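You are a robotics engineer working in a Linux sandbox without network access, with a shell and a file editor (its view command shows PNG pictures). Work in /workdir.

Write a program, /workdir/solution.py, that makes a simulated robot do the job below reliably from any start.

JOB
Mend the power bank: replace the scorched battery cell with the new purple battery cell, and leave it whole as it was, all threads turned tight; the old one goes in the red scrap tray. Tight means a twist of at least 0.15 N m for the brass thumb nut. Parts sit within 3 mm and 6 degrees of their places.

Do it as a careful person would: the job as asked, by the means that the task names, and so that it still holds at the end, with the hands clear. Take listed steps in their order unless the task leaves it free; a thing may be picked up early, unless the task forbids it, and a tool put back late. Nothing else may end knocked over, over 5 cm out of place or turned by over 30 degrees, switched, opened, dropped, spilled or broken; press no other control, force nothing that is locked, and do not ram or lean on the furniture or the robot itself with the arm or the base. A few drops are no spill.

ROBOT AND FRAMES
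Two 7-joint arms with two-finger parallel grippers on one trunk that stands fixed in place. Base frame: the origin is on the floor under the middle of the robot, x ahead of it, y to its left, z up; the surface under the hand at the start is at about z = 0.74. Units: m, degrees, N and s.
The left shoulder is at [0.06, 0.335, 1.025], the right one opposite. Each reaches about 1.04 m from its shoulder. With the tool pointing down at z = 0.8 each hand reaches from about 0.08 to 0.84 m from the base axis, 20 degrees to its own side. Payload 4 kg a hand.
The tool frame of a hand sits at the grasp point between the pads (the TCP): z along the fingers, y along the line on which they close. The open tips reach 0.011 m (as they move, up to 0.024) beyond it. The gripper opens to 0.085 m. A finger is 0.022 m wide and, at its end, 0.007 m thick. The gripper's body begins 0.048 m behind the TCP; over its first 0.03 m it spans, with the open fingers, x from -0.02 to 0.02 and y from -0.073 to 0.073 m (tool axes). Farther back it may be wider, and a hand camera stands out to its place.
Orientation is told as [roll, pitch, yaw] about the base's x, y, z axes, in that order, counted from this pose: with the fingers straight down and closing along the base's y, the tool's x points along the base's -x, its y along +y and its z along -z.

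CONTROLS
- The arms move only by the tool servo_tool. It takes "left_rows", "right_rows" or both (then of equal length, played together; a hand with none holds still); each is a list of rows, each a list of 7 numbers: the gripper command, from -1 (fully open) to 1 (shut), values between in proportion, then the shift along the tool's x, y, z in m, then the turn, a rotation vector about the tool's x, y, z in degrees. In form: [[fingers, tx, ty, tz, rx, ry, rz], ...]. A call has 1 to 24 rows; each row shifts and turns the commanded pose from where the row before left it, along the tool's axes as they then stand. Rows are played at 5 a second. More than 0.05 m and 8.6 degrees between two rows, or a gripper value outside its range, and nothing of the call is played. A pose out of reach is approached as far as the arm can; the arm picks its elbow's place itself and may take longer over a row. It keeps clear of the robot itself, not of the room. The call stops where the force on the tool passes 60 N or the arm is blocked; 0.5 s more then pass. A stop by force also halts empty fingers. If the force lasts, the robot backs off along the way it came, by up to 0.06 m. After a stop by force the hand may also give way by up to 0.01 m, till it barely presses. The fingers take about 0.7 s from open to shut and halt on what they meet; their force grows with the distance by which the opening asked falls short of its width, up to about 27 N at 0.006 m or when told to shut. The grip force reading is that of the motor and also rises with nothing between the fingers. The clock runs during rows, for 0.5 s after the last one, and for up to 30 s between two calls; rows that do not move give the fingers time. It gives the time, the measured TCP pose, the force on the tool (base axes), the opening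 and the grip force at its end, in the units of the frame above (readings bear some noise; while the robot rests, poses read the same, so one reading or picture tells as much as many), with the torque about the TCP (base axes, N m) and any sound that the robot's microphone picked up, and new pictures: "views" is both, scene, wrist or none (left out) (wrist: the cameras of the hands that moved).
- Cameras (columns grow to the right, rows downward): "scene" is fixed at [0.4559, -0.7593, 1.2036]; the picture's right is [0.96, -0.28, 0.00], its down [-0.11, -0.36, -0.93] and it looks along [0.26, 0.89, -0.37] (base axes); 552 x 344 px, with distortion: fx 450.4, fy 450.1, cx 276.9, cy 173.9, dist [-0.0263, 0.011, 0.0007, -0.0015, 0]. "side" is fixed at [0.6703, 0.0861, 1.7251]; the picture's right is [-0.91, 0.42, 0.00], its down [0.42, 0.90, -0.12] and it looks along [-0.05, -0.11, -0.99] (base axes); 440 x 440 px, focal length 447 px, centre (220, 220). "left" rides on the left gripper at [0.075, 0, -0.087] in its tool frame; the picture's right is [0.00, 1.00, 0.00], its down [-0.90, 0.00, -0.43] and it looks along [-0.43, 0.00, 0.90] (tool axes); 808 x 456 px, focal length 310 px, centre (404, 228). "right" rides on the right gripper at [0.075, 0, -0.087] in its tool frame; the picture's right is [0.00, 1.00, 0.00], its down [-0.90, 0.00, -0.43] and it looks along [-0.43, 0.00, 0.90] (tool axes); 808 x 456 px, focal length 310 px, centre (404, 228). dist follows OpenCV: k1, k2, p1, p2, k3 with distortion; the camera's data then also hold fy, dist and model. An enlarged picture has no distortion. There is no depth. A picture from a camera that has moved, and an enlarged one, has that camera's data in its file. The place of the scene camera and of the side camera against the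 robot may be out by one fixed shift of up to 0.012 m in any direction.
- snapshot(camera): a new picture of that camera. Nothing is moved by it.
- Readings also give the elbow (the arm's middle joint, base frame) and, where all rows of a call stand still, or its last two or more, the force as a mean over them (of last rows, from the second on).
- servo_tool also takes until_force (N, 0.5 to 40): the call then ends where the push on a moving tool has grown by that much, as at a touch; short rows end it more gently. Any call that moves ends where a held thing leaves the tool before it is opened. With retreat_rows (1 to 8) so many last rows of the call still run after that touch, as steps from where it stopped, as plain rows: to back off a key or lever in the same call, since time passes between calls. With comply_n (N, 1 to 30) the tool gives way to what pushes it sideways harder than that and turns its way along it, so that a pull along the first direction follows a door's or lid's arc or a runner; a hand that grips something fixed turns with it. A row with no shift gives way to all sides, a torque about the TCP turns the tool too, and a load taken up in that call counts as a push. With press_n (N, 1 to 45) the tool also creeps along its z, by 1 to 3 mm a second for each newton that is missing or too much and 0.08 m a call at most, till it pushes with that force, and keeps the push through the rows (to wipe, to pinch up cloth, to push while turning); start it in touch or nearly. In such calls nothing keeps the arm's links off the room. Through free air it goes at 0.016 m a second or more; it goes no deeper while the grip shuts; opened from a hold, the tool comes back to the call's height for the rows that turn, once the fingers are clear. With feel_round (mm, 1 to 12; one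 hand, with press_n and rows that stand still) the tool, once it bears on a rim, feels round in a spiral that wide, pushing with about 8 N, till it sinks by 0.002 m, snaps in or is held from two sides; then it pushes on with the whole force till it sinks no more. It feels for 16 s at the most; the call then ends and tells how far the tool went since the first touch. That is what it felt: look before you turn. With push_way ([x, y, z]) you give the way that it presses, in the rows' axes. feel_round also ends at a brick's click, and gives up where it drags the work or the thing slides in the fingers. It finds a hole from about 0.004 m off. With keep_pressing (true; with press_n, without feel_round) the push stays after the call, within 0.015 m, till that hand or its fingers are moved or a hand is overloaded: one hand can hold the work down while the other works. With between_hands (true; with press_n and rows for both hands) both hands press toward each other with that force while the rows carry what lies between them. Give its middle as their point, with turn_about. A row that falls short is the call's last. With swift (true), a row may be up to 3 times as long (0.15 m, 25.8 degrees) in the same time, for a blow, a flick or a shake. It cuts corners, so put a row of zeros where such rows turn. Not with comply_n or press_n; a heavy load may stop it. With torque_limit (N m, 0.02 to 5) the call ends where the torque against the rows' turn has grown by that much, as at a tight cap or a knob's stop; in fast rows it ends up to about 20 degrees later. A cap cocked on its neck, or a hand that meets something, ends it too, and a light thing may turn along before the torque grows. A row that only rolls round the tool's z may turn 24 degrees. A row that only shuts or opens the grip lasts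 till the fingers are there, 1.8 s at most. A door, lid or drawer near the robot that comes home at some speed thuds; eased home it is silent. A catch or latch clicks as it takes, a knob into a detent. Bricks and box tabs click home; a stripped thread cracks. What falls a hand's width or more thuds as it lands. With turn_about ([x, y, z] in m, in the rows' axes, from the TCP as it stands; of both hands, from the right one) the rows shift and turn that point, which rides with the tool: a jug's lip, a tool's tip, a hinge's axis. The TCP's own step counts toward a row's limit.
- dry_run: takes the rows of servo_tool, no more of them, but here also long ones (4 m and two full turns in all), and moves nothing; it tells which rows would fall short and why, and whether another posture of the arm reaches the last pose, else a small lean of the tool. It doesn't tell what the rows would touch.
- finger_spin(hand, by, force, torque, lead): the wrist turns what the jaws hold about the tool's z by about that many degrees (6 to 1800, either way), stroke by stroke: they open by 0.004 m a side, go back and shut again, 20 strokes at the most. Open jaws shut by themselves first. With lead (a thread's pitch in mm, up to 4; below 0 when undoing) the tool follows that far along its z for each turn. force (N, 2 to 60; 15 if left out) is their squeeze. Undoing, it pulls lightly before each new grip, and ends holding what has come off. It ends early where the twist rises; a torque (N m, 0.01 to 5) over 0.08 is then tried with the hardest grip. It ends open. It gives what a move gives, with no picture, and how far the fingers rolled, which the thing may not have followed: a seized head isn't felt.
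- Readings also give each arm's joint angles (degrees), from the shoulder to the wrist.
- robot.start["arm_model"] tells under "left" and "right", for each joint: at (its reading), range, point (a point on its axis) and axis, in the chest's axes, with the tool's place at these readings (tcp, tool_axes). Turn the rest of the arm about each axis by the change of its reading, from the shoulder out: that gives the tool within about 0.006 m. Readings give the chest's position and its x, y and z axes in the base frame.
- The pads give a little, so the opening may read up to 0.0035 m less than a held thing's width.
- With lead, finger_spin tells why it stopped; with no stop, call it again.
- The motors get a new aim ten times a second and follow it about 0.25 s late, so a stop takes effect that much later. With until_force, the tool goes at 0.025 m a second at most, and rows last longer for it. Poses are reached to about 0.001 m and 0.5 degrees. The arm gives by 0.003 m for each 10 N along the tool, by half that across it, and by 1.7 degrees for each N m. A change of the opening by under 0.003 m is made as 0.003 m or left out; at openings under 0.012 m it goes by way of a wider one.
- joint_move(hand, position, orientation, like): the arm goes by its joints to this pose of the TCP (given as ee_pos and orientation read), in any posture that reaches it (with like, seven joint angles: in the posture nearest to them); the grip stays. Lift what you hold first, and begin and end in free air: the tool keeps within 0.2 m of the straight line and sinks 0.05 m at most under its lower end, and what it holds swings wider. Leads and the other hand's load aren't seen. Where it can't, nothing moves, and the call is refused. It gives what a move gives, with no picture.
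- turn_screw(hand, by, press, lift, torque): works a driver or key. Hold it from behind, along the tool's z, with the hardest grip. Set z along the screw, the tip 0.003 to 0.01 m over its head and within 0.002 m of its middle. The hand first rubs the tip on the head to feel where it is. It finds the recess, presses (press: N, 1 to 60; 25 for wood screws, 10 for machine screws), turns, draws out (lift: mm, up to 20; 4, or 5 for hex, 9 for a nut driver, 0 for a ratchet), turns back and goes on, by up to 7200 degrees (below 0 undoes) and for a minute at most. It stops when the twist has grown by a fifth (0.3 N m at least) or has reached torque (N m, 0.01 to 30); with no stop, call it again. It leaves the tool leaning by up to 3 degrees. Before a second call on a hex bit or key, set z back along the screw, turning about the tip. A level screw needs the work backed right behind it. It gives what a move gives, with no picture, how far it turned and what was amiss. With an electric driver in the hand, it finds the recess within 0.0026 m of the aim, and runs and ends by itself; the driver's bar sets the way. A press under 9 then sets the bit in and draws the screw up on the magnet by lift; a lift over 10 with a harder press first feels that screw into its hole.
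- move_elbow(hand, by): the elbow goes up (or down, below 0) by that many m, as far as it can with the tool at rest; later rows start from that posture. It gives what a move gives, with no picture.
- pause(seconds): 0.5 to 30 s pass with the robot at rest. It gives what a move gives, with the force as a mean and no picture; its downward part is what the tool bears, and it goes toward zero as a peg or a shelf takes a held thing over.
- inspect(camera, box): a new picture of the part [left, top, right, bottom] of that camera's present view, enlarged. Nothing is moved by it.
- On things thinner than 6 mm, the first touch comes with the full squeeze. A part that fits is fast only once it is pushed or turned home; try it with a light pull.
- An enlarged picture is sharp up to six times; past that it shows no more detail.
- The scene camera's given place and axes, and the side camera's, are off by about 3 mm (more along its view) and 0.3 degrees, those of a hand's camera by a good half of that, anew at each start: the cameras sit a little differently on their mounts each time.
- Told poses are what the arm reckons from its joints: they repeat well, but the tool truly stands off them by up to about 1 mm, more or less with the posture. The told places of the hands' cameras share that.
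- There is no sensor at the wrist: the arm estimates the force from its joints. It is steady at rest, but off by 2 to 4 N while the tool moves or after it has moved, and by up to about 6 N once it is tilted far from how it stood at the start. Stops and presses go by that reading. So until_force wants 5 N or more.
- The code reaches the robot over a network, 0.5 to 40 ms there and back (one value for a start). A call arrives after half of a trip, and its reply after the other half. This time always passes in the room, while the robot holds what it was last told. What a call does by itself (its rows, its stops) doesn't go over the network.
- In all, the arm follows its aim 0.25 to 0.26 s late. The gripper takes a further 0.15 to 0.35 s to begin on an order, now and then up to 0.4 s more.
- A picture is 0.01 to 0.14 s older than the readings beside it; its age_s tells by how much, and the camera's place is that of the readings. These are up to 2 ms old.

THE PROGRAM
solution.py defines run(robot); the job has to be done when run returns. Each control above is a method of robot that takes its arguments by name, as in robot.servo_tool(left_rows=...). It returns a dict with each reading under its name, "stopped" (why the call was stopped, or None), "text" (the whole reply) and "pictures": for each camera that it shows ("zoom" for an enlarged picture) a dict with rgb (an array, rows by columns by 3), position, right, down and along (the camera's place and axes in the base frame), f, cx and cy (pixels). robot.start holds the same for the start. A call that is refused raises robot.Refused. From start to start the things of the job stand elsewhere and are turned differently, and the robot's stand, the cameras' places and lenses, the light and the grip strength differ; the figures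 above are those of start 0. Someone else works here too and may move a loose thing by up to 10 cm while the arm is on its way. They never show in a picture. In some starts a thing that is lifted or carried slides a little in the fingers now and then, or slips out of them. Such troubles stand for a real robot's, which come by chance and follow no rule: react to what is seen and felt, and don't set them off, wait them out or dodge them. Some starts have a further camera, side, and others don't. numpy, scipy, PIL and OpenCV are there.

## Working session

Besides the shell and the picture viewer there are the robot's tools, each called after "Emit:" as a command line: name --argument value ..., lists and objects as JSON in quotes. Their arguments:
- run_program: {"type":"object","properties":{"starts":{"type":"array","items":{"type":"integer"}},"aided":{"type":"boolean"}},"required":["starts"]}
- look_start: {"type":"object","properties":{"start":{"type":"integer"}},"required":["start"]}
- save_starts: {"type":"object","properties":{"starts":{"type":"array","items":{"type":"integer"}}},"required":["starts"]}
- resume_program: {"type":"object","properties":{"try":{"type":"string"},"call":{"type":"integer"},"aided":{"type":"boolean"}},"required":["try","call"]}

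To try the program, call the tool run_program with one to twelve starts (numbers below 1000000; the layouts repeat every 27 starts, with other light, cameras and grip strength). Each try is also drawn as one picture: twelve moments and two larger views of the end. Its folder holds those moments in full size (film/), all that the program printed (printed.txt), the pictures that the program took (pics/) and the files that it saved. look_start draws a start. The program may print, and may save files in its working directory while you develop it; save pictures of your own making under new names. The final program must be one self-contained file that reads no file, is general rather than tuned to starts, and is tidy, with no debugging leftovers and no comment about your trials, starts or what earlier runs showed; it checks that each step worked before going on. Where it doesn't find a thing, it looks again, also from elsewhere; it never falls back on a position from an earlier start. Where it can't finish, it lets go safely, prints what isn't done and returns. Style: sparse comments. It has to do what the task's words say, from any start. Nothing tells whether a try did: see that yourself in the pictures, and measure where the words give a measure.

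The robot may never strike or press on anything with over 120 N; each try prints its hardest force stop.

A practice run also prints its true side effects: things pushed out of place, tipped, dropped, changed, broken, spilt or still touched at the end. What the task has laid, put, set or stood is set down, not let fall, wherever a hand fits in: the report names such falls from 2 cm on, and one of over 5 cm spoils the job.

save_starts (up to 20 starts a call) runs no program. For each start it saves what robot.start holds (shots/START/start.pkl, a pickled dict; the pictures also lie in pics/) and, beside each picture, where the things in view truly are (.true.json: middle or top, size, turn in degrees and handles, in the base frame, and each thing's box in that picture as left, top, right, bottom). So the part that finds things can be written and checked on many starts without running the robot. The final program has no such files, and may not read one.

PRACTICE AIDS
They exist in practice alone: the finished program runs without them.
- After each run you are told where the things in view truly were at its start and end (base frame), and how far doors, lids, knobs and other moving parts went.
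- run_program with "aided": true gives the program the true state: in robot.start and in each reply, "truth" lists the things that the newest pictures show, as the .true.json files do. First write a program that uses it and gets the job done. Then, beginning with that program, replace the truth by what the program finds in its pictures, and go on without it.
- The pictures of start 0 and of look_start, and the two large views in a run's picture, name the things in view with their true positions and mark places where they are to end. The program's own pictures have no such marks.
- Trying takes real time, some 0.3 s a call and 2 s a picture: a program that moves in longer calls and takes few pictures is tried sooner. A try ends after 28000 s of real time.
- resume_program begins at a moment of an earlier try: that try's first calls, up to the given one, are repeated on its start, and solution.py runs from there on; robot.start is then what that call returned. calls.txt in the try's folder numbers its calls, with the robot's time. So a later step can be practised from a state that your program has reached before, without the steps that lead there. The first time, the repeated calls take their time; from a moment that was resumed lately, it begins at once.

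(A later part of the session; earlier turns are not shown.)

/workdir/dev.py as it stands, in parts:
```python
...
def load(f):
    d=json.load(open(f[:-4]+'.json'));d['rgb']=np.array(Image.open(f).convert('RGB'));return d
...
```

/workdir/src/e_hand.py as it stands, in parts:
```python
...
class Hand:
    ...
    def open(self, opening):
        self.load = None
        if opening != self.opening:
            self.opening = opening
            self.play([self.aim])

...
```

View /tmp/m.png

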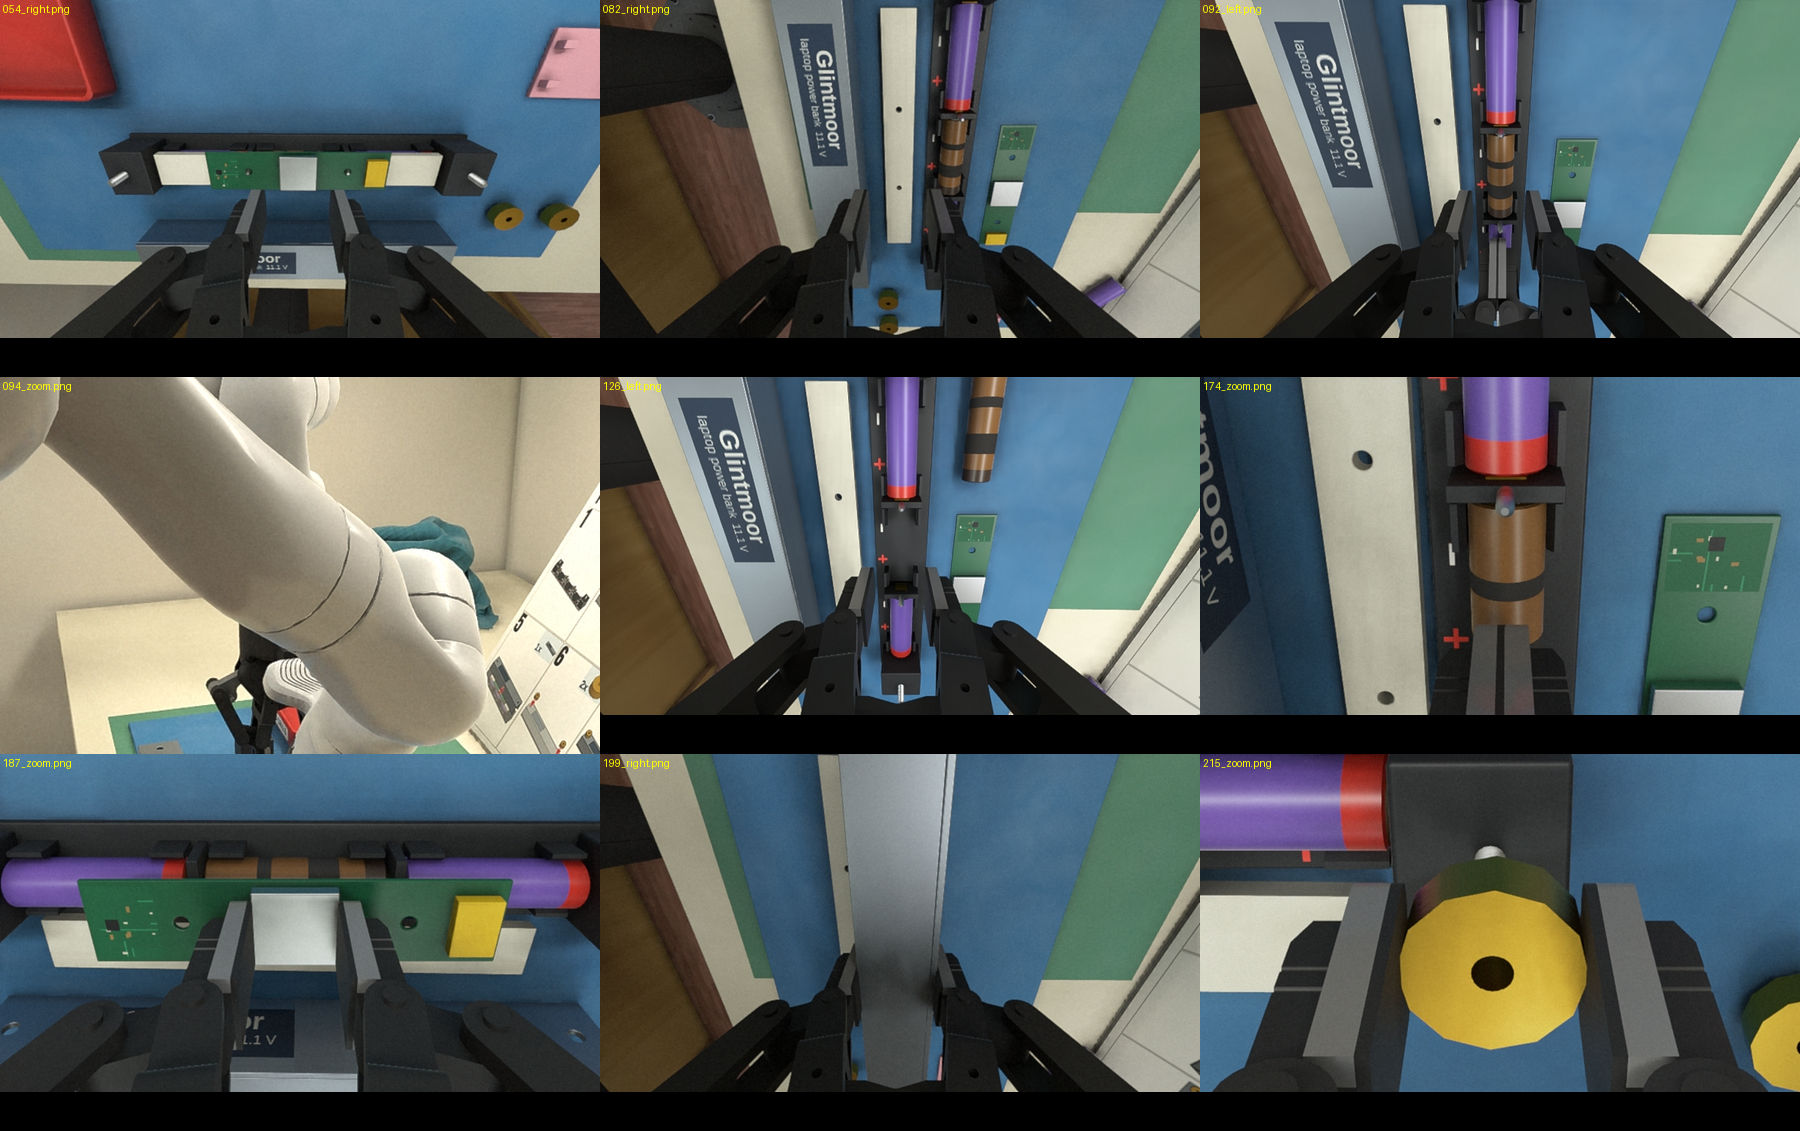

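```bash
cd /workdir && tail -22 runs/011_start0/log.txt | cut -c1-900; cat runs/011_start0/printed.txt | cut -c1-600 | tail -30; python - <<'E'
import pickle,json
s=pickle.load(open('shots/0/start.pkl','rb'))
print(s.keys()); print(s['text'][:1500])
print(json.load(open('shots/0/pics/000_side.true.json')))
E
```

```text
left_joint angles: [-11.8, 33.4, -24.4, 88.2, 15.1, 61.5, -107.2]
left_elbow: [0.283, 0.3832, 1.3781]
right_ee_pos: [0.6561, -0.1654, 0.8156]
right_orientation: [0.1, -0.3, 167.1]
right_force: [-0.7, 0.5, -0.2]
right_mean force: [-0.29, 1.02, -0.1]
right_wrist_torque: [0.16, -0.13, -0.09]
right_finger_gap: 0.0367
right_grasp_force: 0.0
right_joint angles: [11.7, 54.6, -8.0, 63.2, 7.3, 62.9, -32.6]
right_elbow: [0.3969, -0.2661, 1.2689]
chest position: [-0.0001, -0.0, 1.0248]
chest axes: [[1.0, 0.0, 0.0], [0.0, 1.0, 0.0], [0.0, 0.0, 1.0]]
fingers rolled: 535.0
strokes: 5
stopped: the twist at the wrist rose to the torque asked for
snap fs [ 0.0745  0.0004 -0.0866] [-0.4289  0.0003  0.9034] [ 0.      1.     -0.0003]
    power bank cover [0.728, -0.042, 0.778] -90.0 90 [0.745, 0.811]
    brass thumb nut [0.6, -0.231, 0.751] -90.0 0 [0.745, 0.758]
    brass thumb nut [0.657, -0.165, 0.79] 5.0 0 [0.784, 0.797]
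    power bank [0.536, -0.177, 0.77] 6.0 0 [0.745, 0.794]
    power bank leaflet [0.986, -0.075, 0.873] -95.0 0 [0.74, 1.005]
dict_keys(['stopped', 'text', 'time', 'left_ee_pos', 'left_orientation', 'left_force', 'left_wrist_torque', 'left_finger_gap', 'left_grasp_force', 'left_joint angles', 'left_elbow', 'right_ee_pos', 'right_orientation', 'right_force', 'right_wrist_torque', 'right_finger_gap', 'right_grasp_force', 'right_joint angles', 'right_elbow', 'chest position', 'chest axes', 'pictures', 'arm_model'])
time: 0.0
left_ee_pos: [0.5039, 0.2024, 1.0499]
left_orientation: [0.0, 0.0, 0.0]
left_force: [0.0, -0.1, 0.0]
left_wrist_torque: [0.0, -0.01, 0.0]
left_finger_gap: 0.0852
left_grasp_force: 0.1
left_joint angles: [-4.3, 24.5, -31.5, 78.4, 12.6, 80.6, 153.1]
left_elbow: [0.2298, 0.3491, 1.409]
right_ee_pos: [0.5059, -0.1991, 1.047]
right_orientation: [0.0, -0.1, 0.0]
right_force: [-0.2, 0.2, -0.5]
right_wrist_torque: [-0.03, -0.03, 0.0]
right_finger_gap: 0.0852
right_grasp_force: 0.1
right_joint angles: [-13.3, 29.2, -49.4, 78.0, 22.0, 82.6, 144.9]
right_elbow: [0.254, -0.3841, 1.3949]
chest position: [-0.0001, -0.0, 1.0248]
chest axes: [[1.0, 0.0, 0.0], [0.0, 1.0, 0.0], [0.0, 0.0, 1.0]]
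{'time_s': 0.0, 'things': [{'name': 'power bank cover', 'centre': [0.655, -0.04, 0.766], 'size': [0.268, 0.04, 0.035], 'yaw': -90.0, 'tilt': 0, 'foot_top_z': [0.749, 0.784], 'box': [169, 152, 238, 272]}, {'name': 'purple battery cell', 'centre': [0.851, -0.23, 0.749], 'size': [0.064, 0.018, 0.018], 'yaw': -125.0, 'tilt': 80, 'foot_top_z': [0.739, 0.76], 'box': [81, 159, 95, 189]}, {'name': 'brass thumb nut', 'centre': [0.655, 0.081, 0.79], 'size': [0.025, 0.024, 0.013], 'yaw': -90.0, 'tilt': 0, 'foot_top_z': [0.784, 0.797], 'box': [221, 257, 233, 269]}, {'name': 'brass thumb nut', 'centre': [0.655, -0.161, 0.79], 'size': [0.025, 0.024, 0.013], 'yaw': -90.0, 'tilt': 0, 'foot_top_z': [0.784, 0.797], 'box': [173, 154, 185, 166]}, {'name': 'red scrap tray inside', 'top': [0.737, 0.15, 0.749], 'size': [0.11, 0.07], 'yaw': -90.0}, {'name': 'power bank', 'centre': [0.655, -0.04, 0.77], 'size': [0.268, 0.04, 0.049], 'yaw': -90.0, 'tilt': 0, 'foot_top_z': [0.745, 0.794]}, {'name': 'cell cradle', 'centre': [0.725, -0.24, 0.75], 'size': [0.06, 0.044, 0.011], 'yaw': -90.0, 'tilt': 0, 'foot_top_z': [0.745, 0.756], 'box': [124, 131, 152, 162]}, {'name': 'blue work mat', 'centre': [0.665, -0.04, 0.742], 'size': [0.52, 0.25, 0.005], 'yaw': -90.0, 'tilt': 0, 'foot_top_z': [0.74, 0.745], 'box': [102, 92, 301, 349]}, {'name': 'red scrap tray', 'centre': [0.737, 0.15, 0.758], 'size': [0.12, 0.08, 0.026], 'yaw': -90.0, 'tilt': 0, 'foot_top_z': [0.745, 0.771], 'box': [177, 277, 233, 343]}]}
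```

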